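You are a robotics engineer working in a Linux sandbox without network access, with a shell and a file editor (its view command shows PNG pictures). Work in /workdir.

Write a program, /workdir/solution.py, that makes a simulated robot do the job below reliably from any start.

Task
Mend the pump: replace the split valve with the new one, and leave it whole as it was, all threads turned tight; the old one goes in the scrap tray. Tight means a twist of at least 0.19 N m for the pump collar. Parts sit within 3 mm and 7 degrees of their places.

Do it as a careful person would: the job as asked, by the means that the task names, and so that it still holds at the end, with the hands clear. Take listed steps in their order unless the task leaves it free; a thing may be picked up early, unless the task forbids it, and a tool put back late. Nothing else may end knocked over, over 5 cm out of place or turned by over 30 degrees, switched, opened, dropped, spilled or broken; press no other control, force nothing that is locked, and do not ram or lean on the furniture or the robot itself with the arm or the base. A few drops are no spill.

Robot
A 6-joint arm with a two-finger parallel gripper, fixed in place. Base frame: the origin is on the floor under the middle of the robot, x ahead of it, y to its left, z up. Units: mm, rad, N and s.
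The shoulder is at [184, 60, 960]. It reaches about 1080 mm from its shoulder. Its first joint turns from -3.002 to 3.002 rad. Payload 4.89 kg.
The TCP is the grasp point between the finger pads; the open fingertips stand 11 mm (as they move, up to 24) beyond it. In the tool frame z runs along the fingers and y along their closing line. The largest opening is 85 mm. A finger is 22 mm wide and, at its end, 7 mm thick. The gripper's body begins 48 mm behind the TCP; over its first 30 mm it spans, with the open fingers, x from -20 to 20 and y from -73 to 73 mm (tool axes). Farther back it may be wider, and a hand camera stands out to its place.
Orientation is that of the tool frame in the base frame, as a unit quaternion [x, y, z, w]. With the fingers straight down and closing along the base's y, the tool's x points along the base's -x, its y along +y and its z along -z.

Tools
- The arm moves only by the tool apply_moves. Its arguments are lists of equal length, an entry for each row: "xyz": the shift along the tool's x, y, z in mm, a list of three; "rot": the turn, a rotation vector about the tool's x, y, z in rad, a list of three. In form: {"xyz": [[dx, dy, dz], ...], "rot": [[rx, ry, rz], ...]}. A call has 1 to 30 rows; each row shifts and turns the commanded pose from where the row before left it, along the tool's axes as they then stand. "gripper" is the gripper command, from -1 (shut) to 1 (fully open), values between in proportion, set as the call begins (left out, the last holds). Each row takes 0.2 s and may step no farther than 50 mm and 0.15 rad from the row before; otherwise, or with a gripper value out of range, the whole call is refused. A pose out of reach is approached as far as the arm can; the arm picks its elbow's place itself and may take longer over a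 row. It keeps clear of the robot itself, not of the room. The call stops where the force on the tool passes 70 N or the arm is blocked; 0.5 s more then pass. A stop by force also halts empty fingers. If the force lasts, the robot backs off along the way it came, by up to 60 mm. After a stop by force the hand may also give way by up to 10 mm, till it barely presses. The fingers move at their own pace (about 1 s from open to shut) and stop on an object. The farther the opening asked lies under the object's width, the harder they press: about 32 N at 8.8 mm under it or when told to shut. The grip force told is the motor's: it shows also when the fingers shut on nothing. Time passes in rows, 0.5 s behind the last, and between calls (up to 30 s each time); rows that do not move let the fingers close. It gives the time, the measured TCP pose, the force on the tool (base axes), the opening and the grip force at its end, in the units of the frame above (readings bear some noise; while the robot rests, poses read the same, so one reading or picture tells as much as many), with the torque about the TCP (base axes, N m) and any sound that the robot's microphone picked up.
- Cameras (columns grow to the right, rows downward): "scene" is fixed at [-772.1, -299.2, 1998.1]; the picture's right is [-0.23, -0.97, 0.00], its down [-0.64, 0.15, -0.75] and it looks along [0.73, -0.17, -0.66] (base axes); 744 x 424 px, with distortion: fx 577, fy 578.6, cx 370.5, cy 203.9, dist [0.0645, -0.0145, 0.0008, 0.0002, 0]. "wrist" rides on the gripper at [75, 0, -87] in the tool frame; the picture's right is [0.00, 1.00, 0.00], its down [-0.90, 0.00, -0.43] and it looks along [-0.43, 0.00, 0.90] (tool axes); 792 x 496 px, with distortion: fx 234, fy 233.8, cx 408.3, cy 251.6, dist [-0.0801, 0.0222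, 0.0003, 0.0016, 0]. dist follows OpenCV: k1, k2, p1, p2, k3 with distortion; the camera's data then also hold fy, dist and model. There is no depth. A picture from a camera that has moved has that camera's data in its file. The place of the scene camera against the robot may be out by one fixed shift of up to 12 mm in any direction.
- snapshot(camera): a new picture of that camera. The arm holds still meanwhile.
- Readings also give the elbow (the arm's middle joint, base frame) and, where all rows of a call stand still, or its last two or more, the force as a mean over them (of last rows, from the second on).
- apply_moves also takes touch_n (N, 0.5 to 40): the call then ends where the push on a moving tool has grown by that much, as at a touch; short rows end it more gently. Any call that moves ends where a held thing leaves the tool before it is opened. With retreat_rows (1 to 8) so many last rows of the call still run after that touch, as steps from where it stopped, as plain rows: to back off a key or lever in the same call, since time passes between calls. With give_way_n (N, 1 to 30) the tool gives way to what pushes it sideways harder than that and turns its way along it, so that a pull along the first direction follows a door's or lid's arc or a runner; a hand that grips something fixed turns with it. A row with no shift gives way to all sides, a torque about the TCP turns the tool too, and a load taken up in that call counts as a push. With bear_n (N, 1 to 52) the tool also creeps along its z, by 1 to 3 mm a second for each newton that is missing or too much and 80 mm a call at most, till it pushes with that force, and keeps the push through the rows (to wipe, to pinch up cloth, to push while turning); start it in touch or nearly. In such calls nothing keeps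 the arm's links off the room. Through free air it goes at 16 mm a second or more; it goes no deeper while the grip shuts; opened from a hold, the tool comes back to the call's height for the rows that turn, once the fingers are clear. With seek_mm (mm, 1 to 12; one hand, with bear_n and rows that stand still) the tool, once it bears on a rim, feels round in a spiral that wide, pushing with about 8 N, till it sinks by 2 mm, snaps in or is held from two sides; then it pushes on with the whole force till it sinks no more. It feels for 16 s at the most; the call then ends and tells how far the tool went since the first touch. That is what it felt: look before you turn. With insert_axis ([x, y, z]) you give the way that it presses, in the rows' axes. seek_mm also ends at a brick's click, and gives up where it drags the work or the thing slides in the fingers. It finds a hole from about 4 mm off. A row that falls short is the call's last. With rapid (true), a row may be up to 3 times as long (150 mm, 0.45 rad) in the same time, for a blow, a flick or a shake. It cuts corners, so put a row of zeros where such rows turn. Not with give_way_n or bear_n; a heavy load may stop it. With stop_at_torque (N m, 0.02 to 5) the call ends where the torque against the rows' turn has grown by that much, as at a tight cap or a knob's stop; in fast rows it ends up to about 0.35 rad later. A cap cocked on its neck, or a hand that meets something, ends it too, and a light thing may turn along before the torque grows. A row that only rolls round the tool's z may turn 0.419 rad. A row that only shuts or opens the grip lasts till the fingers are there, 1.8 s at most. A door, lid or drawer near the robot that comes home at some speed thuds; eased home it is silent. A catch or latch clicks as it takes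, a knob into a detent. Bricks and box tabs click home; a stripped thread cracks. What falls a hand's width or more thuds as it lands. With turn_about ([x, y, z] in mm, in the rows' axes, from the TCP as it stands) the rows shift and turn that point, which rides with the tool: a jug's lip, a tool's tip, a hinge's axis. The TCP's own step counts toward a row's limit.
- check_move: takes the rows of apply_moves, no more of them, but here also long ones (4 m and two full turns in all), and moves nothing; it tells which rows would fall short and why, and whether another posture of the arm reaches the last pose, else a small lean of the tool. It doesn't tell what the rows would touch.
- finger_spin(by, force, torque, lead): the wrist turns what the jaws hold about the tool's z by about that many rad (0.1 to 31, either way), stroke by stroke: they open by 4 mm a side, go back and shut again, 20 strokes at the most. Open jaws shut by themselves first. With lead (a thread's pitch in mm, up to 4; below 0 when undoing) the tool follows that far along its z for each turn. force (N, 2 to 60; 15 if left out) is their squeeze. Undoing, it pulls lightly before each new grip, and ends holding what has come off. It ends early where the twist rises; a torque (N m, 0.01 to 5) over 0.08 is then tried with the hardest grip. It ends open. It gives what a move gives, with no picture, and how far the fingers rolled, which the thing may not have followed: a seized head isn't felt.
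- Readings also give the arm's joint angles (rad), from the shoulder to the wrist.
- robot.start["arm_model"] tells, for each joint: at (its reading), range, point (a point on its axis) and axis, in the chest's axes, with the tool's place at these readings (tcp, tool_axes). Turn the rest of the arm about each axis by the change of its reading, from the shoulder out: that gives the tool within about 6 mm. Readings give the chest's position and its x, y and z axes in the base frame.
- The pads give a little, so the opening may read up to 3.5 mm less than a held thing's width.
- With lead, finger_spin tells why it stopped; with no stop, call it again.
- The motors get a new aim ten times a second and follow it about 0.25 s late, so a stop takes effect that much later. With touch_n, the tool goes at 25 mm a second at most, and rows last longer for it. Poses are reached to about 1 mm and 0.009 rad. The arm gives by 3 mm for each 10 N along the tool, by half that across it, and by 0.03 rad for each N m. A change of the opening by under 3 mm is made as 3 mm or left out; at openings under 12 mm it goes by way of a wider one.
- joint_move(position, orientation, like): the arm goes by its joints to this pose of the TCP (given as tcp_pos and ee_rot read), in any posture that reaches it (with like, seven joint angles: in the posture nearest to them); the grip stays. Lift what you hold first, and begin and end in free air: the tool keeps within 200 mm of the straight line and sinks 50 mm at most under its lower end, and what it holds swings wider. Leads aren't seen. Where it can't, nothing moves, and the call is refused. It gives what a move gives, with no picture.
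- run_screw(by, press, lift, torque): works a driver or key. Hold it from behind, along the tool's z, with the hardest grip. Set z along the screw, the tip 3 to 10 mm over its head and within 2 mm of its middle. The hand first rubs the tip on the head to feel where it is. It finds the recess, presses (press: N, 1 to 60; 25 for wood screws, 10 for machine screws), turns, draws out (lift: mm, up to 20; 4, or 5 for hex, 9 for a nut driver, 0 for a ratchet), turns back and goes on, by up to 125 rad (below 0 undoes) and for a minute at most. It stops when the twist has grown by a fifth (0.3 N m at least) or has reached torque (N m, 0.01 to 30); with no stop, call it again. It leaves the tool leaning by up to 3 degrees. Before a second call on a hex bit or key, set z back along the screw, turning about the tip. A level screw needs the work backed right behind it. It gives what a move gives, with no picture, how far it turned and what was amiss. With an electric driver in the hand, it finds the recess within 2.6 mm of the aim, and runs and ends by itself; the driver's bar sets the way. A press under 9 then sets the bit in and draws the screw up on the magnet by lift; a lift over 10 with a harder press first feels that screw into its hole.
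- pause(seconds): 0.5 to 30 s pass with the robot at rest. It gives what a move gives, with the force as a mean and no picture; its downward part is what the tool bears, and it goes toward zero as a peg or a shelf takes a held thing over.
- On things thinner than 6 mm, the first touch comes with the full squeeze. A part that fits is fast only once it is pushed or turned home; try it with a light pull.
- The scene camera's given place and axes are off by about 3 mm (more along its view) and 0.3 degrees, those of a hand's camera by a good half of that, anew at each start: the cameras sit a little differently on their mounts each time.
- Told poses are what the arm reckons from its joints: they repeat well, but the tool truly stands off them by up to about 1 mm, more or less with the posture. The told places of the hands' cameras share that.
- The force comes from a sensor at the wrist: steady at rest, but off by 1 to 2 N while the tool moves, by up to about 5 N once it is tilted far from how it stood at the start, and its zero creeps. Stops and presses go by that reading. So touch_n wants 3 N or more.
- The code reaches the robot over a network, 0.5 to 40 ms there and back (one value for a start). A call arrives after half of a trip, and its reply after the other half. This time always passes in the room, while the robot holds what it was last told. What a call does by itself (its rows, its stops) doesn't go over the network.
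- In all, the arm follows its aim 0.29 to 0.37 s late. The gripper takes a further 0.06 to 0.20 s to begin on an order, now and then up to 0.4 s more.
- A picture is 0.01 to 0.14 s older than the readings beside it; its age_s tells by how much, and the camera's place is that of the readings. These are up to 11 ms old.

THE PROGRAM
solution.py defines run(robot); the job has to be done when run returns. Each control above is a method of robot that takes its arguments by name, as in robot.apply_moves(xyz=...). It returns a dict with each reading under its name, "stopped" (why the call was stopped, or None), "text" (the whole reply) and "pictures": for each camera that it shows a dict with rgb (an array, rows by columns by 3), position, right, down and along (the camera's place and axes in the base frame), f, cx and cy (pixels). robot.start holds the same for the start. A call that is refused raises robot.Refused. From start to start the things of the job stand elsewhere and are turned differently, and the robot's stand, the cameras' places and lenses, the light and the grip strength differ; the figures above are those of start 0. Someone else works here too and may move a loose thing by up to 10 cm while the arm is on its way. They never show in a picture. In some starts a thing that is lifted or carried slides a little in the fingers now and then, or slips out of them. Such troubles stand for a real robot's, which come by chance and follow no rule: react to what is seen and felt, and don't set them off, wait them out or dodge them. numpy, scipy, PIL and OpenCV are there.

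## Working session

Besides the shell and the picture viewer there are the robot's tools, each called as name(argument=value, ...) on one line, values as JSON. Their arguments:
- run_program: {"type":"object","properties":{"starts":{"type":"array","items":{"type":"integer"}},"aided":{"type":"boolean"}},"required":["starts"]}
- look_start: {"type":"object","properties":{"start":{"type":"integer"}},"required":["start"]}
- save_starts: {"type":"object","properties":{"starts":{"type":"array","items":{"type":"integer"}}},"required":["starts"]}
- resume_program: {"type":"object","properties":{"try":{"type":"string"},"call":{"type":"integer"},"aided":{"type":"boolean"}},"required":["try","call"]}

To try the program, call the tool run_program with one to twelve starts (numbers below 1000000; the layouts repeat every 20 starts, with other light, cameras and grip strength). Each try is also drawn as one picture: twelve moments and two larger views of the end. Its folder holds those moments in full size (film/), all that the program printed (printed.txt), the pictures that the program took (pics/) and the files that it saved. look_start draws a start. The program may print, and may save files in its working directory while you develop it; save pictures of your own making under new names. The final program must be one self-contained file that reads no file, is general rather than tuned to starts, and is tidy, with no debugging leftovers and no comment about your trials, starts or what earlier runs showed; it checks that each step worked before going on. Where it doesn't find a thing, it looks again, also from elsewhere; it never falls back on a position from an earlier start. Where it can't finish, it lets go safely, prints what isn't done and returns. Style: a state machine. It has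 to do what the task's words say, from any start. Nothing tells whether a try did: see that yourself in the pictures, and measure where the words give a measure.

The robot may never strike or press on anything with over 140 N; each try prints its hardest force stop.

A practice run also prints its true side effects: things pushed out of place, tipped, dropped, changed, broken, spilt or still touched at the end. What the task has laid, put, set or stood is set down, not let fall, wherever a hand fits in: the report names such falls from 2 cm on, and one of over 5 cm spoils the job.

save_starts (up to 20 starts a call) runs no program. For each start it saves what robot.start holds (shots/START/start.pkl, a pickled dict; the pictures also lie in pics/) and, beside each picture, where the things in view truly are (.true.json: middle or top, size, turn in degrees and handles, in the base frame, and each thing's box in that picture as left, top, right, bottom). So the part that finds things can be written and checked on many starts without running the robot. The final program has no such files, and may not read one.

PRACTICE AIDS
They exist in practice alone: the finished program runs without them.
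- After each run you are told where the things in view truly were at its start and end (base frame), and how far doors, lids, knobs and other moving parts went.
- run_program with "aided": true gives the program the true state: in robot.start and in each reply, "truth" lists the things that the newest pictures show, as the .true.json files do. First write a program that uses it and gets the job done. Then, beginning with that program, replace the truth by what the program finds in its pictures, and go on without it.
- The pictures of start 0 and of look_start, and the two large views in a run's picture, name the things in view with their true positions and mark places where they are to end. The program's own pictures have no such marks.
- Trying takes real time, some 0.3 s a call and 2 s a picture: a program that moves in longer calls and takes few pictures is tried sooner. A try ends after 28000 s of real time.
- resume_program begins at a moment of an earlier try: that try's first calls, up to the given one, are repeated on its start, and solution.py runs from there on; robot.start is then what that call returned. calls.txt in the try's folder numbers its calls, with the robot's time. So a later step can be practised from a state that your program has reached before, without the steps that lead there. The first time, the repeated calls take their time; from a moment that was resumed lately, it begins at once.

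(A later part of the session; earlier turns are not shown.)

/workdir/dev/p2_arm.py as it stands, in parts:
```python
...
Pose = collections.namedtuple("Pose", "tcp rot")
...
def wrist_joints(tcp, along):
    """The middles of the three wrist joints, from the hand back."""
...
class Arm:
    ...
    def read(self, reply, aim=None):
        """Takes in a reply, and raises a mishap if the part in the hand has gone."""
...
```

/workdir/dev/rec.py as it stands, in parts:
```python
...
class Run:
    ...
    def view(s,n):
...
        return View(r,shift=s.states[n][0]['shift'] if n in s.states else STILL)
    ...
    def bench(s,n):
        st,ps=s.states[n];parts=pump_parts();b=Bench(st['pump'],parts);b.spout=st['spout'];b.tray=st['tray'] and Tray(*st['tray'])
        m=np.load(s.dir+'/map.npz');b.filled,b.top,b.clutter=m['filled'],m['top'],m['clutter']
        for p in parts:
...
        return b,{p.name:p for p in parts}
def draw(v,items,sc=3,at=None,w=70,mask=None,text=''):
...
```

```bash
cd /workdir/dev; cat p4_hand.py
```

```text
# ---------------------------------------------------------------- handling parts

YAWS = np.linspace(0, 2 * np.pi, 24, endpoint=False)
PLAIN_TILTS = (0.0, -0.1, -0.2, 0.1, 0.2)
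FAR_TILTS = (-0.35, -0.5, -0.65, 0.35, 0.5)
TURNING_TILTS = (-0.61, 0.61, -0.78, 0.78, -0.96, 0.96)
MAX_TILT = 1.1
HOVER = 25.0    # mm between the fingertips and a part, or a part and its place
CLEAR = 250.0   # the TCP over the table, with the fingertips above the whole pump

Grasp = collections.namedtuple("Grasp", "across tilt bite")


def deepest_bite(height, tilt):
    """How far tilted fingertips may go past a point at this height over a floor."""
    return (height - 2.5 - 11 * abs(np.sin(tilt))) / np.cos(tilt)


def grasp_pose(part, grasp):
    """The hand's pose for a grasp, its closing line level and square to the part's axis."""
    foot, axis = part.pose.foot, part.pose.axis
    height, width = part.grips[attitude(axis)]
    across = grasp.across
    if attitude(axis) == LYING:
        across = unit(np.cross(UP, axis) * (np.cross(UP, axis) @ across))
    rot = frame(-UP, np.cross(across, -UP)) @ turn(grasp.tilt * TOOL_Y)
    return Pose(foot + height * axis + (grasp.bite - fingertip(width)) * rot[:, 2], rot)


def placing_pose(in_hand, foot, axis, across):
    """The hand's pose that brings a held part to this foot and axis."""
    rot = frame(axis, across) @ frame(in_hand.axis, TOOL_Y).T
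    return Pose(foot - rot @ in_hand.foot, rot)


class Planner:
    """Chooses grasps and placings for one part among the things on the table."""

    MARGINS = ((4, 40.0), (12, 1.5), (28, 0.5))    # mm of room, and the cost of lacking it

    def __init__(self, bench, part):
        self.bench, self.part = bench, part
        relief = bench.relief(but=part)
        self.reliefs = [bench.widened(relief, margin) for margin, _ in self.MARGINS]

    def cost(self, pose, in_pump=False):
        tilt = np.arccos(np.clip(-pose.rot[2, 2], -1, 1))
        if tilt > MAX_TILT or not reachable(pose):
            return np.inf
        cost = tilt + 0.2 * abs(roll_of(pose))
        if in_pump:
            return cost
        points = hand_points(pose, self.part.opening)
        depths = [self.bench.depth(relief, points) for relief in self.reliefs]
        if self.bench.pump[2] > points[:, 2].min():
            return np.inf
        return cost + sum(weight * np.clip(depth / 20, 0, 1 + depth / 200)
                          for depth, (_, weight) in zip(depths, self.MARGINS) if depth > 0)

    def grasps(self, tilts, turning=False):
        """The possible grasps at these tilts, as (cost, grasp), the cheapest first."""
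        part, axis = self.part, self.part.pose.axis
        way = attitude(axis)
        height = part.grips[way][0]
        over_floor = part.shape.rest(STILL, axis)[2] + height * axis[2]
        lines = [level(yaw) for yaw in YAWS] if way != LYING else \
            [sign * unit(np.cross(UP, axis)) for sign in (1, -1)]
        options = []
        for across, tilt in itertools.product(lines, tilts):
            bite = min(part.bite if way == UPRIGHT else 12, deepest_bite(over_floor, tilt))
            if turning and way == LYING:
                bite = min(bite, deepest_bite(height, np.pi / 2 - abs(tilt)))
            grasp = Grasp(across, tilt, bite)
            if bite > 0:
                options.append((self.cost(grasp_pose(part, grasp), part.seated), grasp))
        return sorted((o for o in options if np.isfinite(o[0])), key=lambda o: o[0])

    def placing(self, in_hand, point, way, in_pump=False):
        """The cheapest (cost, axis, closing line) to rest the held part on a point."""
        options = []
        for across in map(level, YAWS):
            for axis in self.part.resting_axes(way, across):
                pose = placing_pose(in_hand, self.part.shape.rest(point, axis), axis, across)
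                endwise = abs(axis @ level(bearing(point - BASE)))
                options.append((self.cost(pose, in_pump) + 2 * endwise, axis, across))
        return min(options, key=lambda option: option[0])

    def parking(self, in_hand, way):
        """The cheapest (cost, spot) at which to rest the held part on the table."""
        spots = itertools.islice(self.bench.free_spots(self.part), 4)
        return min(((self.placing(in_hand, spot, way)[0] + 0.6 * rank, spot)
                    for rank, spot in enumerate(spots)),
                   key=lambda option: option[0], default=(np.inf, None))

    def rearrangement(self):
        """The (grasp, attitude) of a move that leaves the part better placed for a plain grasp."""
        way = attitude(self.part.pose.axis)
        moves = [(PLAIN_TILTS + FAR_TILTS, way, 6.0)]
        if way != UPRIGHT:
            moves.append((TURNING_TILTS, UPRIGHT if way == LYING else LYING, 0.0))
        options = []
        for tilts, then, penalty in moves:
            for cost, grasp in self.grasps(tilts, turning=then != way)[:12 if way == LYING else 4]:
                in_hand = in_frame(grasp_pose(self.part, grasp), self.part.pose)
                options.append((cost + penalty + self.parking(in_hand, then)[0], grasp, then))
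        cost, grasp, then = min(options, key=lambda o: o[0], default=(np.inf, None, None))
        if not np.isfinite(cost):
            raise Mishap(f"the {self.part.name} is out of reach")
        return grasp, then


class Handler:
    """Looks for parts, picks them up, carries them and sets them down."""

    def __init__(self, robot):
        self.arm = Arm(robot)
        self.bench = None
        self.camera_shift = STILL

    def look(self):
        return View(self.arm.snapshot("wrist"), shift=self.camera_shift)

    def look_from(self, point, height, roll=0.0):
        goal = viewpoint(at_height(point, self.bench.pump[2] + height), roll)
        self.travel(viewpoint(at_height(point, max(goal.tcp[2], self.clear_height(goal, goal))), roll))
        return self.look()

    def look_around(self, point):
        """Views from over a point, and then from all round it."""
        yield self.look_from(point, 170)
        outwards = bearing(point - BASE)
        for distance, angle in itertools.product((130, 300), (np.pi, 1.6, -1.6, 0.0)):
            place = point + distance * level(outwards + angle)
            if self.bench.under(self.bench.distance(self.bench.top), place) > 40:
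                yield self.look_from(place, 260)

    def clear_height(self, start, goal):
        """The height at which the hand and its load pass over everything between two poses."""
        relief, held = self.bench.widened(self.bench.relief(), 12), self.arm.held
        depths = []
        for pose in sweep(start, goal, 0.0, 12):
            points = [hand_points(pose, self.arm.opening), *(held.solids(held.held_at(pose)) if held else ())]
            depths.append(self.bench.depth(relief, np.vstack(points)))
        return max(depths) + 12

    def travel(self, goal):
        """Goes over everything to a pose, feeling its way down where things are near."""
        short = self.clear_height(goal, goal) - goal.tcp[2]
        self.arm.cross(raised(goal, short * (short > 2)), self.clear_height(self.arm.aim, goal))
        if short > 2 and self.arm.feel(goal, step=5, force=6):
            raise Mishap("something is in the hand's way")

    def locate(self, part):
        """Finds the part at its last place, or else farther afield and then again close up."""
        bench = self.bench
        near = part.middle if part.pose else bench.pump
        for number, view in enumerate(self.look_around(near)):
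            found = part.known and bench.confirm(view, part, 8)
            if not found:
                part.where = Where.MISSING
                found = bench.search(view, part, near, 180 if number == 0 else 500)
                place = found and found.foot + found.axis * part.shape.height / 2
                found = found and bench.search(self.look_from(place, 140, 0.6), part, place, 24)
            if found:
                part.pose = found
                part.where = Where.SEATED if span(part.middle, bench.pump) < 6 else Where.LOOSE
                return
        raise Mishap(f"the {part.name} is not in sight")

    def recheck(self, part, reach):
        """Looks again at a part that is about to be gripped or has just been let go."""
        found = self.bench.confirm(self.look(), part, reach)
        if not found:
            part.where = Where.MISSING
            raise Mishap(f"the {part.name} is not where it was")
        part.pose = found

    def over(self, part, pose):
        """The pose raised till the open fingertips hover over the part."""
        top = max(solid[:, 2].max() for solid in part.solids())
        return raised(pose, top + HOVER - hand_points(pose, part.opening)[:, 2].min())

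    def pick(self, part, grasp):
        arm = self.arm
        arm.open_to(part.opening)
        self.travel(self.over(part, grasp_pose(part, grasp)))
        if not part.seated:
            self.recheck(part, 6)
            arm.adjust(self.over(part, grasp_pose(part, grasp)))
        if arm.feel(grasp_pose(part, grasp), step=5, force=6):
            part.where = Where.MISSING
            raise Mishap(f"something is in the way of the {part.name}")
        if not part.seated:
            self.recheck(part, 4)
            arm.adjust(grasp_pose(part, grasp))
        arm.shut()
        self.take_hold(part)

    def take_hold(self, part):
        """Checks that the shut fingers have the part, and lifts it clear of its place."""
        arm, where = self.arm, part.where
        part.width = part.grips[attitude(part.pose.axis)][1]
        if not arm.holds(part.width):
            part.where = Where.MISSING
            raise Mishap(f"the fingers missed the {part.name}")
        lift = self.bench.pump[2] + part.entry - part.pose.foot[2] if part.seated else 0.0
        arm.held, part.where, part.in_hand = part, Where.HELD, in_frame(arm.pose, part.pose)
        start = arm.aim
        if arm.feel(raised(start, lift + 12), step=5, force=20):
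            arm.feel(start, force=10)
            arm.open_to(part.opening)
            part.where = where
            raise Mishap(f"the {part.name} is stuck")

    def fetch(self, part):
        """Ends with the part upright in the hand, gripped from above."""
        for _ in range(5):
            if not part.seated:
                self.locate(part)
            planner = Planner(self.bench, part)
            plain = planner.grasps(PLAIN_TILTS) if attitude(part.pose.axis) == UPRIGHT else []
            if plain:
                self.pick(part, plain[0][1])
                return
            grasp, then = planner.rearrangement()
            self.pick(part, grasp)
            self.park(part, then)
        raise Mishap(f"the {part.name} cannot be gripped from above")

    def check_grip(self, part, view):
        """Measures how the part sits in the fingers now."""
        hand, shape = self.arm.pose, part.shape
        expected = part.held_at(hand)

        def cost(feet, axes):
            shifts = feet - expected.foot
            ends = np.stack([shifts, shifts + (axes - expected.axis) * shape.height])
            return 0.05 * np.log1p((ends ** 2).sum(axis=(0, 2)))

        x, y, z = hand.rot.T
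        freedoms = np.array([np.r_[x, STILL], np.r_[z, STILL], np.r_[STILL, y * 2 / shape.height]])
        found = fit(view, shape, expected, freedoms, 7, cost=cost)
        if found.support > 0.5:
            part.in_hand = in_frame(hand, found)

    def bring(self, part, point, way, hover, in_pump=False):
        """Carries the part to hover over a point; returns the pose that rests it there."""
        cost, axis, across = Planner(self.bench, part).placing(part.in_hand, point, way, in_pump)
        if not np.isfinite(cost):
            raise Mishap(f"the {part.name} cannot be brought to its place")
        foot = part.shape.rest(point, axis)
        self.travel(raised(placing_pose(part.in_hand, foot, axis, across), hover))
        view = self.look()
        self.check_grip(part, view)
        pose = placing_pose(part.in_hand, foot, axis, across)
        self.arm.adjust(raised(pose, hover))
        return pose, view

    def set_down(self, part, pose):
        """Lowers the part from over a pose until it touches, and lets go of it there."""
        arm = self.arm
        if not arm.feel(raised(pose, -15)) or arm.pose.tcp[2] > pose.tcp[2] + 12:
            raise Mishap(f"the {part.name} did not come to rest where it should")
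        self.let_go(part, raised(arm.pose, pose.tcp[2] - arm.pose.tcp[2]))

    def let_go(self, part, pose):
        part.pose, part.where = part.held_at(pose), Where.LOOSE
        self.arm.open_to(part.opening)
        self.arm.follow([self.over(part, self.arm.aim)], 15)

    def park(self, part, way=UPRIGHT):
        """Sets the held part down on a free spot of the table."""
        _, spot = Planner(self.bench, part).parking(part.in_hand, way)
        if spot is None:
            raise Mishap(f"there is no room for the {part.name}")
        pose, _ = self.bring(part, spot, way, HOVER)
        self.set_down(part, pose)
        self.recheck(part, 8)

    def insert(self, part, height):
        """Lowers the held part into the pump until its foot is at this height over the table."""
        arm = self.arm
        pose, _ = self.bring(part, self.bench.pump + height * UP, UPRIGHT,
                             part.entry - height + 12, in_pump=True)
        for _ in range(3):
            arm.feel(raised(pose, -12), step=3)
            if arm.pose.tcp[2] < pose.tcp[2] + 4:
                return pose
            arm.press(8, seek_mm=4)
            pose = Pose(at_height(arm.pose.tcp, pose.tcp[2]), pose.rot)
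        raise Mishap(f"the {part.name} does not go home")

    def clear_hand(self):
        """Sets down whatever is held, opens the fingers and rises clear."""
        arm = self.arm
        if arm.held:
            self.park(arm.held, attitude(arm.held.held_at(arm.pose).axis))
        if arm.squeeze > 2:
            arm.open_to(arm.opening + 13)
        if self.bench and arm.aim.tcp[2] < self.bench.pump[2] + CLEAR:
            top = at_height(arm.aim.tcp, self.bench.pump[2] + CLEAR)
            arm.feel(drawn_in(top, arm.aim.rot[:, 2], roll_of(arm.aim)), step=5, force=15)
```

```bash
cd /workdir/dev; cat p5_job.py; cat harness.py; cat build.sh; cat rec.py
```

```text
# ---------------------------------------------------------------- the job

class State(enum.Enum):
    FIND_PUMP = "find the pump"
    MEASURE_PUMP = "measure the pump"
    SURVEY = "find the scrap tray and the new valve"
    PLUNGER_OUT = "take the plunger out"
    COLLAR_OFF = "unscrew the collar"
    BARREL_OFF = "lift the barrel off"
    SCRAP_VALVE = "put the split valve in the scrap tray"
    VALVE_IN = "fit the new valve"
    BARREL_ON = "put the barrel back"
    COLLAR_ON = "put the collar back"
    TIGHTEN = "tighten the collar"
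    PLUNGER_IN = "put the plunger back"
    CHECK = "check the finished work"
    DONE = "done"


MAX_MISHAPS = 7             # in any one state
PITCH = 2.0
LOOSE_COLLAR = 94.5         # its foot over the table while it rests on the thread
PALM_ON_BARREL = 113.0      # the TCP over the table when the palm meets the barrel's top
OVER_BARREL = 200.0         # the same with the fingertips well above the barrel
COLLAR_GRIP = 28.0          # the TCP over the foot of the gripped collar
COLLAR_WIDTH = 2 * COLLAR.radius
TIGHT, TIGHT_ENOUGH = 0.36, 0.25    # N m


def weighting(axis, along, across):
    """The least-squares weight of a point with these errors along an axis and across it."""
    return np.eye(3) / across + np.outer(axis, axis) * (1 / along - 1 / across)


class Job(Handler):
    """The state machine. Each state's method does its step, checks it and names the next."""

    def __init__(self, robot):
        super().__init__(robot)
        self.parts = pump_parts()
        self.plunger, self.collar, self.barrel, self.old_valve, self.new_valve = self.parts
        self.views = []
        self.sightings = []
        self.felt_height = None

    def run(self):
        state, mishaps = State.FIND_PUMP, collections.Counter()
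        troubled = False
        while state is not State.DONE and mishaps[state] <= MAX_MISHAPS:
            try:
                if troubled:
                    self.clear_hand()
                troubled = False
                state = getattr(self, state.name.lower())()
            except (Mishap, self.arm.robot.Refused) as mishap:
                print(f"Trying to {state.value}: {mishap}.")
                mishaps[state] += 1
                troubled = True
        if state is State.DONE:
            print("The pump is mended and the split valve is in the scrap tray.")
        else:
            self.give_up(state)

    def give_up(self, state):
        try:
            self.clear_hand()
        except (Mishap, self.arm.robot.Refused) as mishap:
            print(f"While letting go: {mishap}.")
        steps = list(State)
        print("Not done:", "; ".join(step.value for step in steps[steps.index(state):-1]) + ".")

    def find_pump(self):
        scene = View(self.arm.snapshot("scene"), "scene")
        table = max(scene.blobs(scene.table), key=cv2.contourArea, default=None)
        aim = self.arm.pose.tcp if table is None else scene.on_plane(centroid(table), WORKTOP)[0]
        for radius, swing in itertools.product((560, 680), (0.0, 0.4, -0.4, 0.8, -0.8)):
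            place = BASE + radius * level(bearing(aim - BASE) + swing)
            self.arm.cross(viewpoint(at_height(place, WORKTOP + 380), lean=0.2))
            self.views.append(self.look())
            found = sight_pump(self.views[-1])
            if found and found.support > 0.7 and found.score > 1.3:
                self.bench = Bench(found.foot, self.parts)
                return State.MEASURE_PUMP
        raise Mishap("the pump is not in sight")

    def measure_pump(self):
        """Views the pump from over its knob at several rolls, which also places the camera."""
        for clearance, roll in ((75, 0.0), (42, 2.1), (42, -2.1), (42, 0.0)):
            self.arm.cross(viewpoint(self.bench.pump + (PUMP.height + clearance) * UP, roll))
            view = View(self.arm.snapshot("wrist"))
            found = fit_pump(view, self.bench.pump - view.rot @ self.camera_shift, 8)
            self.views.append(view)
            if found.support > 0.65:
                self.sightings.append((view, fit(view, KNOB, found, SLIDE, 0).foot))
                self.place_pump()
        if len(self.sightings) < 3:
            raise Mishap("the pump cannot be made out")
        self.bench.spout = self.bench.sight_spout([view for view, _ in self.sightings])
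        for part in (self.plunger, self.collar, self.barrel, self.old_valve):
            self.mark_seated(part, part.seat)
        return State.SURVEY

    def place_pump(self):
        """Solves for the pump's foot and the camera's shift on its mount, by least squares."""
        along = self.sightings[0][0].axes[2] @ self.sightings[0][0].rot
        rows, values = [np.hstack([np.zeros((3, 3)), weighting(along, 4.0, 1.5)])], [STILL]
        for view, foot in self.sightings:
            weight = weighting(unit(foot + PUMP.height * UP - view.eye), 1.5, 0.3)
            rows.append(weight @ np.hstack([np.eye(3), -view.rot]))
            values.append(weight @ foot)
        if self.felt_height:
            rows.append([np.r_[UP, STILL] / 0.1])
            values.append([self.felt_height / 0.1])
        solution = np.linalg.lstsq(np.vstack(rows), np.concatenate(values), rcond=None)[0]
        moved = solution[:3] - self.bench.pump
        self.bench.pump, self.camera_shift = solution[:3], solution[3:]
        for part in self.bench.loose():
            part.pose.foot = part.pose.foot + (moved if part.seated else moved * UP)

    def mark_seated(self, part, height):
        part.pose, part.where = Fit(self.bench.pump + height * UP, UP), Where.SEATED

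    def survey(self):
        bench, valve = self.bench, self.new_valve
        for view in self.views:
            bench.carve(view)
        for view in itertools.chain(self.views[::-1], self.look_round_pump()):
            bench.carve(view)
            bench.tray = bench.tray or bench.sight_tray(view)
            found = None if valve.known else bench.scan(view, valve, *bench.floors(view)[0])
            if found and found.support > 0.85:
                valve.pose, valve.where = found, Where.LOOSE
            if bench.tray and valve.known:
                for earlier in self.views:
                    bench.carve(earlier)
                return State.PLUNGER_OUT
        raise Mishap("the scrap tray or the new valve is not in sight")

    def look_round_pump(self):
        """Views from beside the pump and from before it."""
        front = self.bench.spout + np.pi
        for distance, angle in itertools.product((200, 340), (1.2, -1.2, 0.0)):
            self.arm.cross(viewpoint(self.bench.pump + distance * level(front + angle) + 320 * UP))
            self.views.append(self.look())
            yield self.views[-1]

    def plunger_out(self):
        self.fetch(self.plunger)
        self.park(self.plunger)
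        return State.COLLAR_OFF

    def collar_off(self):
        if not self.collar.seated:
            self.locate(self.collar)
        if self.collar.seated:
            self.unscrew()
        else:
            self.fetch(self.collar)
        self.park(self.collar)
        return State.BARREL_OFF

    def reach_collar(self):
        """Lowers the open fingers round the collar, feeling the pump's height with the palm."""
        arm, pump = self.arm, self.bench.pump
        arm.open_to(self.collar.opening)
        self.travel(viewpoint(pump + OVER_BARREL * UP))
        if arm.feel(viewpoint(pump + (PALM_ON_BARREL + 14) * UP), step=5, force=6):
            raise Mishap("something is in the way of the collar")
        if not arm.feel(viewpoint(pump + (PALM_ON_BARREL - 12) * UP), step=2):
            raise Mishap("the barrel is not under the palm")
        self.felt_height = arm.pose.tcp[2] - PALM_ON_BARREL
        self.place_pump()
        arm.move(viewpoint(self.collar.pose.foot + COLLAR_GRIP * UP))

    def unscrew(self):
        """Ends with the collar in the hand, clear of the barrel."""
        arm = self.arm
        self.reach_collar()
        for _ in range(4):
            arm.spin(by=-12, lead=-PITCH)
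            if arm.holds(COLLAR_WIDTH):
                break
        else:
            arm.move(viewpoint(self.bench.pump + (LOOSE_COLLAR + COLLAR_GRIP) * UP, roll_of(arm.aim)))
            arm.shut()
        self.mark_seated(self.collar, arm.pose.tcp[2] - COLLAR_GRIP - self.bench.pump[2])
        self.take_hold(self.collar)

    def barrel_off(self):
        self.fetch(self.barrel)
        self.park(self.barrel)
        return State.SCRAP_VALVE

    def find_tray(self):
        for view in self.look_around(self.bench.tray.middle):
            tray = self.bench.sight_tray(view)
            if tray:
                self.bench.tray = tray
                return view
        raise Mishap("the scrap tray is not in sight")

    def valve_is_scrapped(self):
        """Whether the split valve shows inside the tray."""
        view, valve = self.find_tray(), self.old_valve
        found = (self.bench.confirm(view, valve, 8)
                 or self.bench.search(view, valve, self.bench.tray.middle, 80))
        if found:
            valve.pose = found
        valve.where = Where.LOOSE if found else Where.MISSING
        return valve.known and self.bench.under(self.bench.footprint(self.bench.tray.corners), valve.middle)

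    def scrap_valve(self):
        valve = self.old_valve
        if valve.seated or not self.valve_is_scrapped():
            self.fetch(valve)
            self.find_tray()
            floor = at_height(self.bench.tray.middle, self.bench.pump[2] + TRAY_FLOOR)
            pose, view = self.bring(valve, floor, UPRIGHT, 12)
            around = view.project(floor + 24 * np.array([level(yaw) for yaw in YAWS]))
            if view.sample(is_red(view), around).sum() < 0.8 * view.sample(view.clear, around).sum():
                raise Mishap("the scrap tray is not where it was")
            self.set_down(valve, pose)
            if not self.valve_is_scrapped():
                raise Mishap("the split valve is not in the scrap tray")
        return State.VALVE_IN

    def install(self, part):
        """Fetches a part, seats it in the pump, and looks whether it has stayed there."""
        self.fetch(part)
        self.let_go(part, self.insert(part, part.seat))
        self.mark_seated(part, part.seat)
        self.recheck(part, 2)

    def valve_in(self):
        self.install(self.new_valve)
        return State.BARREL_ON

    def barrel_on(self):
        self.install(self.barrel)
        return State.COLLAR_ON

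    def collar_on(self):
        self.fetch(self.collar)
        self.insert(self.collar, LOOSE_COLLAR)
        self.arm.press(5)
        self.arm.held = None
        self.mark_seated(self.collar, LOOSE_COLLAR)
        return State.TIGHTEN

    def tighten(self):
        arm, collar = self.arm, self.collar
        if not arm.holds(COLLAR_WIDTH):
            self.reach_collar()
        for _ in range(5):
            arm.spin(by=12, lead=PITCH, torque=TIGHT)
            if self.collar_twist() >= TIGHT_ENOUGH:
                self.mark_seated(collar, collar.seat)
                self.travel(viewpoint(self.bench.pump + OVER_BARREL * UP))
                self.recheck(collar, 2)
                return State.PLUNGER_IN
        raise Mishap("the collar does not come tight")

    def collar_twist(self):
        """Grips the collar anew and measures the twist that it withstands."""
        arm = self.arm
        lowest = self.bench.pump + (self.collar.seat + COLLAR_GRIP) * UP
        grip = at_height(lowest, max(lowest[2], arm.pose.tcp[2]))
        arm.open_to(self.collar.opening)
        arm.cross(viewpoint(grip))
        unloaded = arm.twist
        arm.shut()
        arm.follow([viewpoint(grip, roll) for roll in np.linspace(0.02, 0.5, 25)], 5, stop_at_torque=0.3)
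        twist = arm.twist - unloaded
        arm.open_to(self.collar.opening)
        return twist

    def plunger_in(self):
        self.install(self.plunger)
        return State.CHECK

    def check(self):
        if not self.valve_is_scrapped():
            return State.SCRAP_VALVE
        view = self.look_from(self.bench.pump, PUMP.height + 75)
        found = fit_pump(view, self.bench.pump, 4)
        if found.support < 0.65 or np.linalg.norm(found.foot - self.bench.pump) > 8:
            raise Mishap("the pump does not look whole")
        return State.DONE


def run(robot):
    Job(robot).run()


# ======== development harness ========
import pickle as _pk, time as _tm, traceback as _tb
_LOG = open('log.txt', 'w'); _REC = []; _TRUTH = {}; _N = [0]; _JOB = []; _PREV = {}
_NAMES = {'plunger': 'pump plunger', 'collar': 'pump collar', 'barrel': 'pump barrel', 'split valve': 'split valve', 'new valve': 'new valve'}
def _f(v, d=1): return '(' + ' '.join(f'{x:.{d}f}' for x in np.ravel(v)) + ')'
def _log(*a): print(*a, file=_LOG, flush=True)
class _Robot:
    def __init__(s, r):
        _PREV.update(r.start); s.r = r; s.start = r.start; s.Refused = r.Refused
    def __getattr__(s, name):
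        def call(**k):
            r = getattr(s.r, name)(**k); _N[0] += 1
            if name == 'snapshot':
                _TRUTH.clear(); _TRUTH.update({t['name']: t for t in r.get('truth', [])})
                if _N[0] == 1: _log('keys', list(r), r['text'][:300])
                _PREV.update(r); r0, r = r, dict(_PREV)
            else: _PREV.update(r); r0 = r
            lite = {a: b for a, b in r.items() if a != 'pictures'}
            lite['pictures'] = {c: {a: b for a, b in p.items() if a != 'rgb'} for c, p in r.get('pictures', {}).items()}
            _REC.append((_N[0], name, k, lite))
            skip = ('clock', 'tcp_pos', 'ee_rot', 'force:', 'wrist_torque', 'opening', 'finger_force', 'joint angles', 'elbow', 'chest', 'joints allow', 'truth', 'pictures', 'mean', 'stops so far')
            ex = [l[:150].replace("the force on the tool changed by as much as was asked; the commanded pose now lies on the row's line, as far along as the tool got", 'touch') for l in r['text'].split('\n') if not l.startswith(skip)]
            o = {a: (round(b, 2) if isinstance(b, float) else b) for a, b in k.items() if a not in ('xyz', 'rot', 'insert_axis')}
            if name != 'snapshot': _log(f" {_N[0]} t{r['clock']:.0f} {name[:5]} {len(k.get('xyz', []))} {o or ''} {_f(r['tcp_pos'])} j{r['joint angles'][6]:.2f} F{_f(r['force'],0)} Tz{r['wrist_torque'][2]:.2f} op{r['opening']} {r['finger_force']}", *ex)
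            return r0
        return call
def _err(part, f):
    t = _TRUTH.get(_NAMES[part.name])
    if not t or f is None: return ''
    h = 33 if part.name == 'plunger' else part.shape.height / 2
    return f"err{_f(f.foot + f.axis * h - np.array(t['centre']))} truetilt {t.get('tilt')}"
def _fit(f): return 'None' if f is None else f'{_f(f.foot)} ax{_f(f.axis,2)} sc{f.score:.2f} su{f.support:.2f}'
def _wrap(cls, name, after):
    old = getattr(cls, name)
    def new(self, *a, **k):
        t = _tm.process_time(); r = old(self, *a, **k); after(self, r, _tm.process_time() - t, *a, **k); return r
    setattr(cls, name, new)
_LAST = []
_wrap(Part, 'matches', lambda s, r, t, v, f, u: _LAST.append((f, s.coloured(v, f, u), r)))
def _show(tag):
    def after(s, r, t, view, part, *a):
        best = max(_LAST, key=lambda e: (e[0] is r, e[0].score), default=(None, 0, 0)); _LAST.clear()
        _log(f'V {tag} @{_N[0]} {part.name}', 'OK' if r else 'NO', _fit(best[0]), f'col{best[1]:.2f}', _err(part, best[0]), f'{t:.1f}s')
    return after
_wrap(Bench, 'confirm', _show('confirm')); _wrap(Bench, 'search', _show('search'))
_wrap(Bench, 'sight_tray', lambda s, r, t, v: _log('V tray', r and _f(r.middle), _TRUTH.get('spump scrap', {}).get('top')))
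_wrap(Job, 'place_pump', lambda s, r, t: _log('V pump', _f(s.bench.pump), 'shift', _f(s.camera_shift), 'last', _f(s.sightings[-1][1]), _TRUTH.get('pump barrel', {}).get('centre')))
_wrap(Job, 'collar_twist', lambda s, r, t: _log('V twist', round(r, 3)))
_wrap(Planner, 'rearrangement', lambda s, r, t: _log('V rearrange', r, f'{t:.1f}s'))
_cg = Handler.check_grip
def _check_grip(s, part, view):
    before = part.in_hand; _cg(s, part, view); a = part.in_hand
    _log(f'V grip @{_N[0]} {part.name} was', _f(before.foot), 'd', _f(a.foot - before.foot), 'dtilt', _f(np.degrees(a.axis[0] - before.axis[0])), 'prior', _err(part, Fit(s.arm.pose.tcp + s.arm.pose.rot @ before.foot, s.arm.pose.rot @ before.axis)), 'now', _err(part, part.held_at(s.arm.pose)))
    _REC.append((_N[0], 'grip', part.name, (before.foot, before.axis, s.camera_shift)))
Handler.check_grip = _check_grip
_lk = Handler.look
def _look(s):
    v = _lk(s)
    if s.bench: _REC.append((_N[0], 'state', dict(shift=s.camera_shift, pump=s.bench.pump, spout=s.bench.spout, tray=s.bench.tray and tuple(s.bench.tray)), {p.name: (p.where.name, 0, p.pose and (p.pose.foot, p.pose.axis)) for p in s.parts}))
    return v
Handler.look = _look
for _s in list(State)[:-1]:
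    def _mk(s, old):
        def new(self):
            _log('S', s.name)
            try: return old(self)
            except Mishap as m:
                _log('M', s.name, f'@{_N[0]}', m); raise
        return new
    setattr(Job, _s.name.lower(), _mk(_s, getattr(Job, _s.name.lower())))
def run(robot):
    job = Job(_Robot(robot)); _JOB.append(job)
    try: job.run()
    except Exception:
        _tb.print_exc(file=_LOG); print(_tb.format_exc()[-700:])
    print('calls', _N[0], 'clock', _REC and [r for r in _REC if r[1] not in ('state', 'grip')][-1][3]['clock'])
    _pk.dump(_REC, open('rec.pkl', 'wb'))
    if job.bench: np.savez_compressed('map.npz', filled=job.bench.filled, top=job.bench.top, clutter=job.bench.clutter)
#!/bin/bash
cd /workdir/dev
cat p1_vision.py p2_arm.py p3_bench.py p4_hand.py p5_job.py > prog.py
cat prog.py "$@" > ../solution.py
python3 -m py_compile ../solution.py && wc -l prog.py
python3 -m pyflakes prog.py 2>/dev/null
import pickle,glob,sys
exec(open('/workdir/dev/prog.py').read())
NAMES={'plunger':'pump plunger','collar':'pump collar','barrel':'pump barrel','split valve':'split valve','new valve':'new valve'}
class Run:
    def __init__(s,name):
        s.dir=glob.glob(f'/workdir/runs/{name}')[0]; s.rec=pickle.load(open(s.dir+'/rec.pkl','rb'))
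        s.snaps={r[0]:r[3] for r in s.rec if r[1]=='snapshot' and r[2]['camera']=='wrist'}
        s.files=dict(zip(sorted(s.snaps),sorted(glob.glob(s.dir+'/pics/*_wrist.png'))[1:]))
        s.states={r[0]:r[2:] for r in s.rec if r[1]=='state'}
        s.grips={r[0]:r[2:] for r in s.rec if r[1]=='grip'}
    def view(s,n):
        r=dict(s.snaps[n]);p=dict(r['pictures']['wrist']);p['rgb']=cv2.imread(s.files[n])[:,:,::-1].copy();r['pictures']={'wrist':p}
        return View(r,shift=s.states[n][0]['shift'] if n in s.states else STILL)
    def truth(s,n): return {t['name']:t for t in s.snaps[n].get('truth',[])}
    def bench(s,n):
        st,ps=s.states[n];parts=pump_parts();b=Bench(st['pump'],parts);b.spout=st['spout'];b.tray=st['tray'] and Tray(*st['tray'])
        m=np.load(s.dir+'/map.npz');b.filled,b.top,b.clutter=m['filled'],m['top'],m['clutter']
        for p in parts:
            w,_,q=ps[p.name][:3];p.where=Where[w] if isinstance(w,str) else Where.SEATED if _ else Where.LOOSE if w else Where.MISSING;p.pose=q and Fit(*q)
        return b,{p.name:p for p in parts}
def draw(v,items,sc=3,at=None,w=70,mask=None,text=''):
    im=cv2.resize(v.rgb.astype(np.uint8)[:,:,::-1],None,fx=sc,fy=sc,interpolation=cv2.INTER_CUBIC)
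    if mask is not None:
        cs,_=cv2.findContours(cv2.resize(mask.astype(np.uint8),None,fx=sc,fy=sc,interpolation=cv2.INTER_NEAREST),cv2.RETR_LIST,1);cv2.drawContours(im,cs,-1,(255,0,255),1)
    for sh,f in items:
        if f is None: continue
        p,_=sh.outline(f.foot,f.axis,v.eye,3*v.pixel_size(f.foot))
        for u in v.project(p): cv2.circle(im,tuple(np.round((u+0.5)*sc-0.5).astype(int).tolist()),1 if sc>2 else 0,(0,255,255),-1)
    if at is not None:
        x,y=np.clip(v.project(np.array(at,float)),0,[791,495]).astype(int);W=int(w*sc);im=cv2.copyMakeBorder(im,*[W]*4,0);im=im[int(y*sc):int(y*sc)+2*W,int(x*sc):int(x*sc)+2*W]
    im=np.ascontiguousarray(im);cv2.putText(im,text,(3,15),0,0.5,(0,255,255),1)
    return im
def tile(ims,cols,name='a'):
    ims=list(ims)
    while len(ims)%cols: ims.append(ims[0]*0)
    cv2.imwrite(f'/workdir/pics/{name}.png',np.vstack([np.hstack(ims[i:i+cols]) for i in range(0,len(ims),cols)]))
```

```bash
cd /workdir; awk 'NR>=1' runs/015_start13/log.txt | sed -n '/^ 7[4-9] /,$p' | cut -c1-230 | head -60
```

```text
 74 t245 apply 19  (498.2 -469.3 792.5) j1.33 F(-0 0 -1) Tz-0.03 op28.9 34.7
V grip @75 barrel was (38.3 0.0 8.5) d (-0.1 -0.0 -0.6) dtilt (-0.0) prior err(-0.3 0.2 0.5) truetilt 94 now err(-0.4 0.1 1.2) truetilt 94
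 76 t246 apply 2  (498.2 -469.2 792.1) j1.32 F(-0 0 -1) Tz-0.01 op28.9 34.7
 77 t249 apply 17 {'touch_n': 4.0} (498.1 -469.5 767.9) j1.32 F(0 1 1) Tz-0.03 op28.9 34.6 stopped in row 12: touch
 78 t251 apply 1 {'gripper': 0.22} (498.2 -469.5 767.9) j1.32 F(0 1 0) Tz-0.03 op52.4 0.1
 79 t252 apply 5  (498.4 -469.3 824.5) j1.32 F(-0 -0 0) Tz-0.05 op52.4 0.1
V confirm @80 barrel OK (525.2 -442.2 759.5) ax(-0.70 -0.71 -0.08) sc1.36 su0.75 col0.71 err(-0.3 0.2 0.1) truetilt 94 0.4s
 81 t254 apply 4  (498.8 -468.7 910.5) j1.32 F(-0 1 1) Tz-0.04 op52.4 0.0
 82 t257 apply 13  (502.8 -464.9 910.0) j-0.00 F(-0 1 1) Tz-0.02 op52.4 0.1
V confirm @83 barrel OK (524.2 -441.5 759.5) ax(-0.71 -0.70 -0.08) sc1.47 su0.78 col0.78 err(-1.4 1.0 0.1) truetilt 94 0.2s
V rearrange (Grasp(across=array([ 0.70600184, -0.70821   ,  0.        ]), tilt=0.78, bite=np.float64(9.438871820729851)), 'upright') 1.5s
 84 t263 apply 16  (490.9 -475.4 909.4) j0.91 F(-0 0 2) Tz-0.07 op52.4 0.2
 85 t264 apply 3  (490.7 -475.5 825.9) j0.91 F(-0 0 3) Tz-0.02 op52.4 0.1
V confirm @86 barrel OK (524.9 -442.6 759.5) ax(-0.70 -0.71 -0.08) sc1.65 su0.83 col0.81 err(-0.7 -0.2 0.1) truetilt 94 0.3s
 87 t265 apply 2  (491.3 -476.4 826.0) j0.92 F(0 -0 3) Tz0.03 op52.4 0.0
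 88 t268 apply 13 {'touch_n': 6} (491.4 -476.9 795.0) j0.91 F(-1 1 4) Tz-0.13 op52.4 0.0 stopped in row 9: touch
M BARREL_OFF @88 something is in the way of the barrel
 89 t274 apply 30 {'touch_n': 15} (490.5 -477.7 945.5) j0.91 F(0 1 2) Tz-0.07 op52.4 0.0
 90 t277 apply 10 {'touch_n': 15} (490.3 -477.5 991.0) j0.91 F(-1 0 2) Tz-0.10 op52.4 0.0
S BARREL_OFF
 91 t280 apply 15  (501.8 -466.2 991.3) j-0.01 F(-1 -0 1) Tz-0.05 op52.4 0.0
 92 t282 apply 3  (501.5 -465.3 910.2) j-0.01 F(0 0 0) Tz-0.02 op52.4 0.1
V search @93 barrel OK (524.3 -441.8 759.5) ax(-0.70 -0.71 -0.07) sc1.47 su0.80 col0.77 err(-1.2 0.5 0.1) truetilt 94 1.9s
 94 t285 apply 7  (502.2 -464.8 910.3) j0.60 F(0 1 1) Tz-0.04 op52.4 0.1
 95 t286 apply 2  (501.7 -464.5 880.0) j0.60 F(0 1 0) Tz-0.03 op52.4 0.1
V search @96 barrel OK (524.9 -441.8 759.5) ax(-0.71 -0.70 -0.07) sc1.39 su0.82 col0.74 err(-0.7 0.7 0.1) truetilt 94 1.8s
V rearrange (Grasp(across=array([ 0.70456906, -0.70963542,  0.        ]), tilt=0.78, bite=np.float64(9.382197261595424)), 'upright') 1.4s
 97 t293 apply 11  (490.7 -476.1 879.9) j0.91 F(0 1 2) Tz-0.03 op52.4 0.1
 98 t294 apply 3  (491.3 -475.4 826.7) j0.91 F(-0 0 2) Tz-0.04 op52.4 0.1
V confirm @99 barrel OK (524.8 -442.7 759.5) ax(-0.70 -0.71 -0.07) sc1.59 su0.82 col0.82 err(-0.6 -0.4 0.1) truetilt 94 0.2s
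 100 t295 apply 2  (490.7 -476.8 826.6) j0.91 F(-0 0 3) Tz-0.06 op52.4 0.1
 101 t297 apply 13 {'touch_n': 6} (491.1 -477.0 795.1) j0.92 F(0 1 2) Tz-0.02 op52.4 0.1 stopped in row 9: touch
M BARREL_OFF @101 something is in the way of the barrel
 102 t304 apply 30 {'touch_n': 15} (490.2 -476.9 946.0) j0.91 F(-0 0 2) Tz-0.06 op52.4 0.0
 103 t306 apply 10 {'touch_n': 15} (489.6 -477.6 990.9) j0.91 F(0 0 2) Tz-0.06 op52.4 0.1
S BARREL_OFF
 104 t310 apply 15  (502.0 -466.2 991.0) j-0.01 F(1 1 1) Tz-0.04 op52.4 0.2
 105 t311 apply 3  (502.5 -465.0 910.1) j-0.01 F(-0 0 1) Tz-0.02 op52.4 0.0
V search @106 barrel OK (524.2 -441.8 759.5) ax(-0.70 -0.71 -0.07) sc1.48 su0.77 col0.78 err(-1.3 0.6 0.1) truetilt 94 1.8s
 107 t315 apply 7  (500.9 -464.5 910.3) j0.59 F(-0 1 1) Tz-0.03 op52.4 0.0
 108 t316 apply 2  (501.3 -464.5 880.0) j0.59 F(-0 0 1) Tz-0.02 op52.4 0.1
V search @109 barrel OK (524.4 -441.3 759.5) ax(-0.71 -0.71 -0.07) sc1.39 su0.82 col0.74 err(-1.1 1.1 0.1) truetilt 94 1.6s
V rearrange (Grasp(across=array([ 0.70710678, -0.70710678,  0.        ]), tilt=0.78, bite=np.float64(9.382197261595424)), 'upright') 1.4s
 110 t322 apply 11  (490.0 -475.5 879.5) j0.91 F(-0 1 2) Tz-0.11 op52.4 0.0
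 111 t323 apply 3  (490.8 -474.3 825.9) j0.91 F(-0 0 2) Tz-0.03 op52.4 0.1
V confirm @112 barrel OK (524.8 -442.8 759.5) ax(-0.70 -0.71 -0.07) sc1.52 su0.76 col0.81 err(-0.7 -0.5 0.1) truetilt 94 0.2s
 113 t324 apply 2  (491.0 -476.6 826.3) j0.90 F(-0 1 2) Tz-0.12 op52.4 0.0
 114 t326 apply 13 {'touch_n': 6} (491.1 -476.7 796.1) j0.90 F(-1 1 2) Tz-0.15 op52.4 0.0 stopped in row 8: touch
M BARREL_OFF @114 something is in the way of the barrel
 115 t333 apply 30 {'touch_n': 15} (491.3 -476.1 944.5) j0.90 F(-0 1 2) Tz-0.12 op52.4 0.1
 116 t336 apply 10 {'touch_n': 15} (491.7 -476.3 989.3) j0.90 F(-0 1 2) Tz-0.07 op52.4 0.1
S BARREL_OFF
 117 t339 apply 15  (503.0 -464.7 989.1) j0.00 F(0 1 1) Tz-0.04 op52.4 0.0
 118 t340 apply 3  (503.3 -464.9 909.4) j0.00 F(-0 0 0) Tz-0.02 op52.4 0.1
V search @119 barrel OK (524.0 -441.7 759.5) ax(-0.70 -0.71 -0.07) sc1.45 su0.80 col0.78 err(-1.5 0.6 0.1) truetilt 94 1.9s
 120 t344 apply 7  (502.0 -464.4 909.8) j0.61 F(-0 0 0) Tz-0.03 op52.4 0.0
 121 t345 apply 2  (501.5 -464.1 879.9) j0.61 F(-0 1 0) Tz-0.03 op52.4 0.0
V search @122 barrel OK (524.7 -441.7 759.5) ax(-0.70 -0.71 -0.07) sc1.42 su0.86 col0.73 err(-0.8 0.7 0.1) truetilt 94 1.8s
V rearrange (Grasp(across=array([ 0.70888693, -0.70532214,  0.        ]), tilt=0.78, bite=np.float64(9.382197261595419)), 'upright') 1.5s
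 123 t351 apply 11  (490.8 -475.5 879.7) j0.91 F(0 1 2) Tz-0.08 op52.4 0.1
```

```bash
cd /workdir; grep -E '^[VMS]' runs/015_start3/log.txt | cut -c1-200 | tail -30; echo; sed -n '/^S TIGHTEN/,$p' runs/015_start0/log.txt | cut -c1-260 | head -24
```

```text
S VALVE_IN
V search @124 new valve OK (760.2 -376.9 739.7) ax(0.00 0.00 1.00) sc2.40 su1.00 col0.78 err(-0.8 0.1 -0.3) truetilt 0 0.7s
V search @127 new valve OK (760.3 -376.3 739.7) ax(0.00 0.00 1.00) sc2.28 su1.00 col0.79 err(-0.7 0.7 -0.3) truetilt 0 0.8s
V confirm @130 new valve OK (760.8 -377.1 739.7) ax(0.00 0.00 1.00) sc2.34 su1.00 col0.80 err(-0.2 -0.1 -0.3) truetilt 0 0.1s
V confirm @133 new valve NO (762.0 -376.7 739.7) ax(0.00 0.00 1.00) sc0.60 su0.26 col0.00 err(1.0 0.3 -0.3) truetilt 0 0.1s
M VALVE_IN @133 the new valve is not where it was
S VALVE_IN
V search @138 new valve OK (760.0 -377.0 739.7) ax(0.00 0.00 1.00) sc2.39 su1.00 col0.75 err(-1.0 0.0 -0.3) truetilt 0 0.7s
V search @141 new valve OK (760.5 -376.9 739.7) ax(0.00 0.00 1.00) sc2.27 su1.00 col0.80 err(-0.5 0.1 -0.3) truetilt 0 0.8s
V confirm @144 new valve OK (761.1 -377.1 739.7) ax(0.00 0.00 1.00) sc2.28 su0.99 col0.80 err(0.1 -0.1 -0.3) truetilt 0 0.2s
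V confirm @147 new valve NO (762.9 -377.4 739.7) ax(0.00 0.00 1.00) sc0.57 su0.28 col0.00 err(1.9 -0.4 -0.3) truetilt 0 0.1s
M VALVE_IN @147 the new valve is not where it was
S VALVE_IN
V search @152 new valve OK (760.0 -377.1 739.7) ax(0.00 0.00 1.00) sc2.41 su1.00 col0.76 err(-1.0 -0.1 -0.3) truetilt 0 0.8s
V search @155 new valve OK (760.4 -376.7 739.7) ax(0.00 0.00 1.00) sc2.35 su1.00 col0.79 err(-0.6 0.3 -0.3) truetilt 0 0.7s
V confirm @158 new valve OK (760.7 -377.1 739.7) ax(0.00 0.00 1.00) sc2.28 su1.00 col0.80 err(-0.3 -0.1 -0.3) truetilt 0 0.1s
V confirm @161 new valve NO (762.4 -376.9 739.7) ax(0.00 0.00 1.00) sc0.61 su0.30 col0.00 err(1.4 0.1 -0.3) truetilt 0 0.1s
M VALVE_IN @161 the new valve is not where it was
S VALVE_IN
V search @166 new valve OK (760.0 -377.1 739.7) ax(0.00 0.00 1.00) sc2.42 su1.00 col0.76 err(-1.0 -0.1 -0.3) truetilt 0 0.6s
V search @169 new valve OK (760.4 -376.6 739.7) ax(0.00 0.00 1.00) sc2.34 su1.00 col0.80 err(-0.6 0.4 -0.3) truetilt 0 0.7s
V confirm @172 new valve OK (761.0 -377.3 739.7) ax(0.00 0.00 1.00) sc2.30 su1.00 col0.80 err(-0.0 -0.3 -0.3) truetilt 0 0.1s
V confirm @175 new valve NO (762.3 -376.9 739.7) ax(0.00 0.00 1.00) sc0.78 su0.32 col0.02 err(1.3 0.1 -0.3) truetilt 0 0.1s
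M VALVE_IN @175 the new valve is not where it was
S VALVE_IN
V search @180 new valve OK (760.0 -377.0 739.7) ax(0.00 0.00 1.00) sc2.41 su1.00 col0.75 err(-1.0 -0.0 -0.3) truetilt 0 0.8s
V search @183 new valve OK (760.4 -376.6 739.7) ax(0.00 0.00 1.00) sc2.32 su1.00 col0.80 err(-0.6 0.4 -0.3) truetilt 0 0.8s
V confirm @186 new valve OK (760.9 -377.2 739.7) ax(0.00 0.00 1.00) sc2.32 su1.00 col0.80 err(-0.1 -0.2 -0.3) truetilt 0 0.1s
V confirm @189 new valve NO (762.3 -377.1 739.7) ax(0.00 0.00 1.00) sc0.62 su0.27 col0.00 err(1.3 -0.1 -0.3) truetilt 0 0.1s
M VALVE_IN @189 the new valve is not where it was

S TIGHTEN
 144 t382 finge 0 {'force': 30, 'by': 12, 'lead': 2.0, 'torque': 0.36} (519.6 -644.3 859.9) j2.50 F(0 0 -0) Tz0.01 op64.5 0.2 fingers rolled: 12.008 strokes: 5
 145 t388 apply 22  (521.6 -646.0 859.9) j0.00 F(0 -0 -0) Tz0.00 op64.8 0.1
 146 t389 apply 1 {'gripper': -1.0} (520.7 -646.1 860.2) j0.00 F(0 0 -0) Tz0.00 op51.1 31.4
 147 t395 apply 26 {'stop_at_torque': 0.3} (519.9 -646.1 860.0) j0.50 F(0 -0 -0) Tz0.01 op51.1 30.9
 148 t396 apply 1 {'gripper': 0.53} (520.1 -645.8 860.0) j0.50 F(0 -0 -0) Tz0.00 op65.1 0.1
V twist 0.01
 149 t436 finge 0 {'force': 30, 'by': 12, 'lead': 2.0, 'torque': 0.36} (519.8 -644.7 859.1) j-0.11 F(1 -0 0) Tz0.00 op64.5 0.0 fingers rolled: 6.301 strokes: 5 stopped: the twist at the wrist rose to the torque asked for
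 150 t437 apply 3  (520.9 -646.0 858.7) j-0.01 F(0 0 -1) Tz0.00 op64.5 0.0
 151 t439 apply 1 {'gripper': -1.0} (520.8 -646.0 858.9) j-0.00 F(0 0 -0) Tz-0.02 op50.5 31.3
 152 t440 apply 26 {'stop_at_torque': 0.3} (520.8 -646.1 858.9) j0.02 F(1 0 -0) Tz-0.32 op50.5 30.7 stopped in row 3: the torque grew by the amount asked; the commanded pose is now the measured one
 153 t441 apply 1 {'gripper': 0.53} (520.8 -646.1 858.9) j0.01 F(1 0 -0) Tz0.00 op65.7 0.0
V twist -0.32
 154 t454 finge 0 {'force': 30, 'by': 12, 'lead': 2.0, 'torque': 0.36} (520.9 -646.4 859.0) j0.04 F(1 1 -0) Tz-0.01 op74.7 0.1 fingers rolled: 0.017 strokes: 2 stopped: the twist at the wrist rose to the torque asked for
 155 t455 apply 1 {'gripper': 0.53} (521.0 -646.4 859.0) j0.04 F(1 1 -0) Tz-0.02 op65.7 0.1
 156 t456 apply 3  (519.9 -645.2 859.3) j0.00 F(0 0 -0) Tz0.00 op65.7 0.0
 157 t458 apply 1 {'gripper': -1.0} (520.1 -645.2 859.4) j0.00 F(0 0 -0) Tz-0.02 op50.8 31.1
 158 t459 apply 26 {'stop_at_torque': 0.3} (520.3 -645.5 859.2) j0.04 F(1 0 -0) Tz-0.17 op50.5 29.7 stopped in row 4: the torque grew by the amount asked; the commanded pose is now the measured one
 159 t460 apply 1 {'gripper': 0.53} (520.3 -645.5 859.3) j0.03 F(0 0 0) Tz0.01 op65.7 0.1
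V twist -0.17
 160 t473 finge 0 {'force': 30, 'by': 12, 'lead': 2.0, 'torque': 0.36} (520.3 -645.6 859.2) j0.05 F(0 -0 0) Tz0.00 op74.7 0.0 fingers rolled: 0.017 strokes: 2 stopped: the twist at the wrist rose to the torque asked for
 161 t474 apply 1 {'gripper': 0.53} (520.3 -645.6 859.2) j0.05 F(0 0 -0) Tz0.00 op65.7 0.2
 162 t475 apply 3  (520.3 -645.7 859.2) j-0.00 F(0 -0 -1) Tz-0.01 op65.7 0.0
 163 t477 apply 1 {'gripper': -1.0} (520.4 -645.6 859.3) j-0.00 F(0 -0 -0) Tz-0.02 op50.8 31.3
```

```bash
cd /workdir/dev; cat > t1.py <<'E'
exec(open('rec.py').read())
r=Run('015_start13')
b,ps=r.bench(86)
for p in ps.values(): print(p.name,p.where,p.pose and np.round(p.pose.foot))
print(b.pump,b.tray and b.tray.middle)
for rec in r.rec:
    if rec[0] in(87,88) and rec[1]=='apply_moves':
        d=rec[3];print(d['tcp_pos'],np.round(Rotation.from_quat(d['ee_rot']).as_matrix(),2),d['text'][-400:],d['joint angles'],d['elbow'])
        pose=Pose(np.array(d['tcp_pos']),Rotation.from_quat(d['ee_rot']).as_matrix())
print(np.round(wrist_joints(pose.tcp,pose.rot[:,2])))
v=r.view(86)
cv2.imwrite('/workdir/pics/a.png',draw(v,[],sc=1))
E
python3 t1.py; ls ../runs/015_start13 ../runs/015_start13/film
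```

```text
plunger Where.LOOSE [ 410. -561.  740.]
collar Where.LOOSE [ 270. -582.  740.]
barrel Where.LOOSE [ 524. -442.  760.]
split valve Where.SEATED [ 619. -645.  825.]
new valve Where.LOOSE [ 747. -550.  740.]
[ 619.13638383 -645.15781964  739.69930188] [ 351.77587471 -741.637399    739.16902749]
[491.3, -476.4, 826.0] [[ 0.5   0.7   0.5 ]
 [ 0.5  -0.71  0.49]
 [ 0.7   0.   -0.71]] [491.3, -476.4, 826.0]
ee_rot: [0.855, 0.353, 0.351, -0.143]
force: [0.1, -0.1, 2.8]
wrist_torque: [-0.26, 0.23, 0.03]
opening: 52.4
finger_force: 0.0
joint angles: [-1.292, 0.675, 0.0, 1.588, 1.824, 0.906, 0.915]
elbow: [140.0, -254.0, 1292.2]
joints allow a turn about the tool's z of: [2.094, -3.84]
chest position: [0.1, 0.0, 959.9]
chest axes: [[1.0, 0.0, 0.0], [0.0, 1.0, 0.0], [0.0, 0.0, 1.0]] [-1.292, 0.675, 0.0, 1.588, 1.824, 0.906, 0.915] [140.0, -254.0, 1292.2]
[491.4, -476.9, 795.0] [[ 0.5   0.71  0.49]
 [ 0.51 -0.71  0.49]
 [ 0.7   0.   -0.72]] .0
joint angles: [-1.288, 0.726, 0.0, 1.593, 1.88, 0.915, 0.911]
elbow: [145.0, -269.1, 1278.0]
joints allow a turn about the tool's z of: [2.094, -3.84]
chest position: [0.1, 0.0, 959.9]
chest axes: [[1.0, 0.0, 0.0], [0.0, 1.0, 0.0], [0.0, 0.0, 1.0]]
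stopped in row 9: the force on the tool changed by as much as was asked; the commanded pose now lies on the row's line, as far along as the tool got [-1.288, 0.726, 0.0, 1.593, 1.88, 0.915, 0.911] [145.0, -269.1, 1278.0]
[[ 372. -596.  968.]
 [ 347. -509. 1011.]
 [ 218. -546. 1011.]]
../runs/015_start13:
calls.txt
film
film.png
log.txt
map.npz
pics
printed.txt
rec.pkl
solution.py

../runs/015_start13/film:
00_0s.png
01_11s.png
02_31s.png
03_48s.png
04_68s.png
05_187s.png
06_209s.png
07_249s.png
08_293s.png
09_344s.png
10_403s.png
11_453s.png
```

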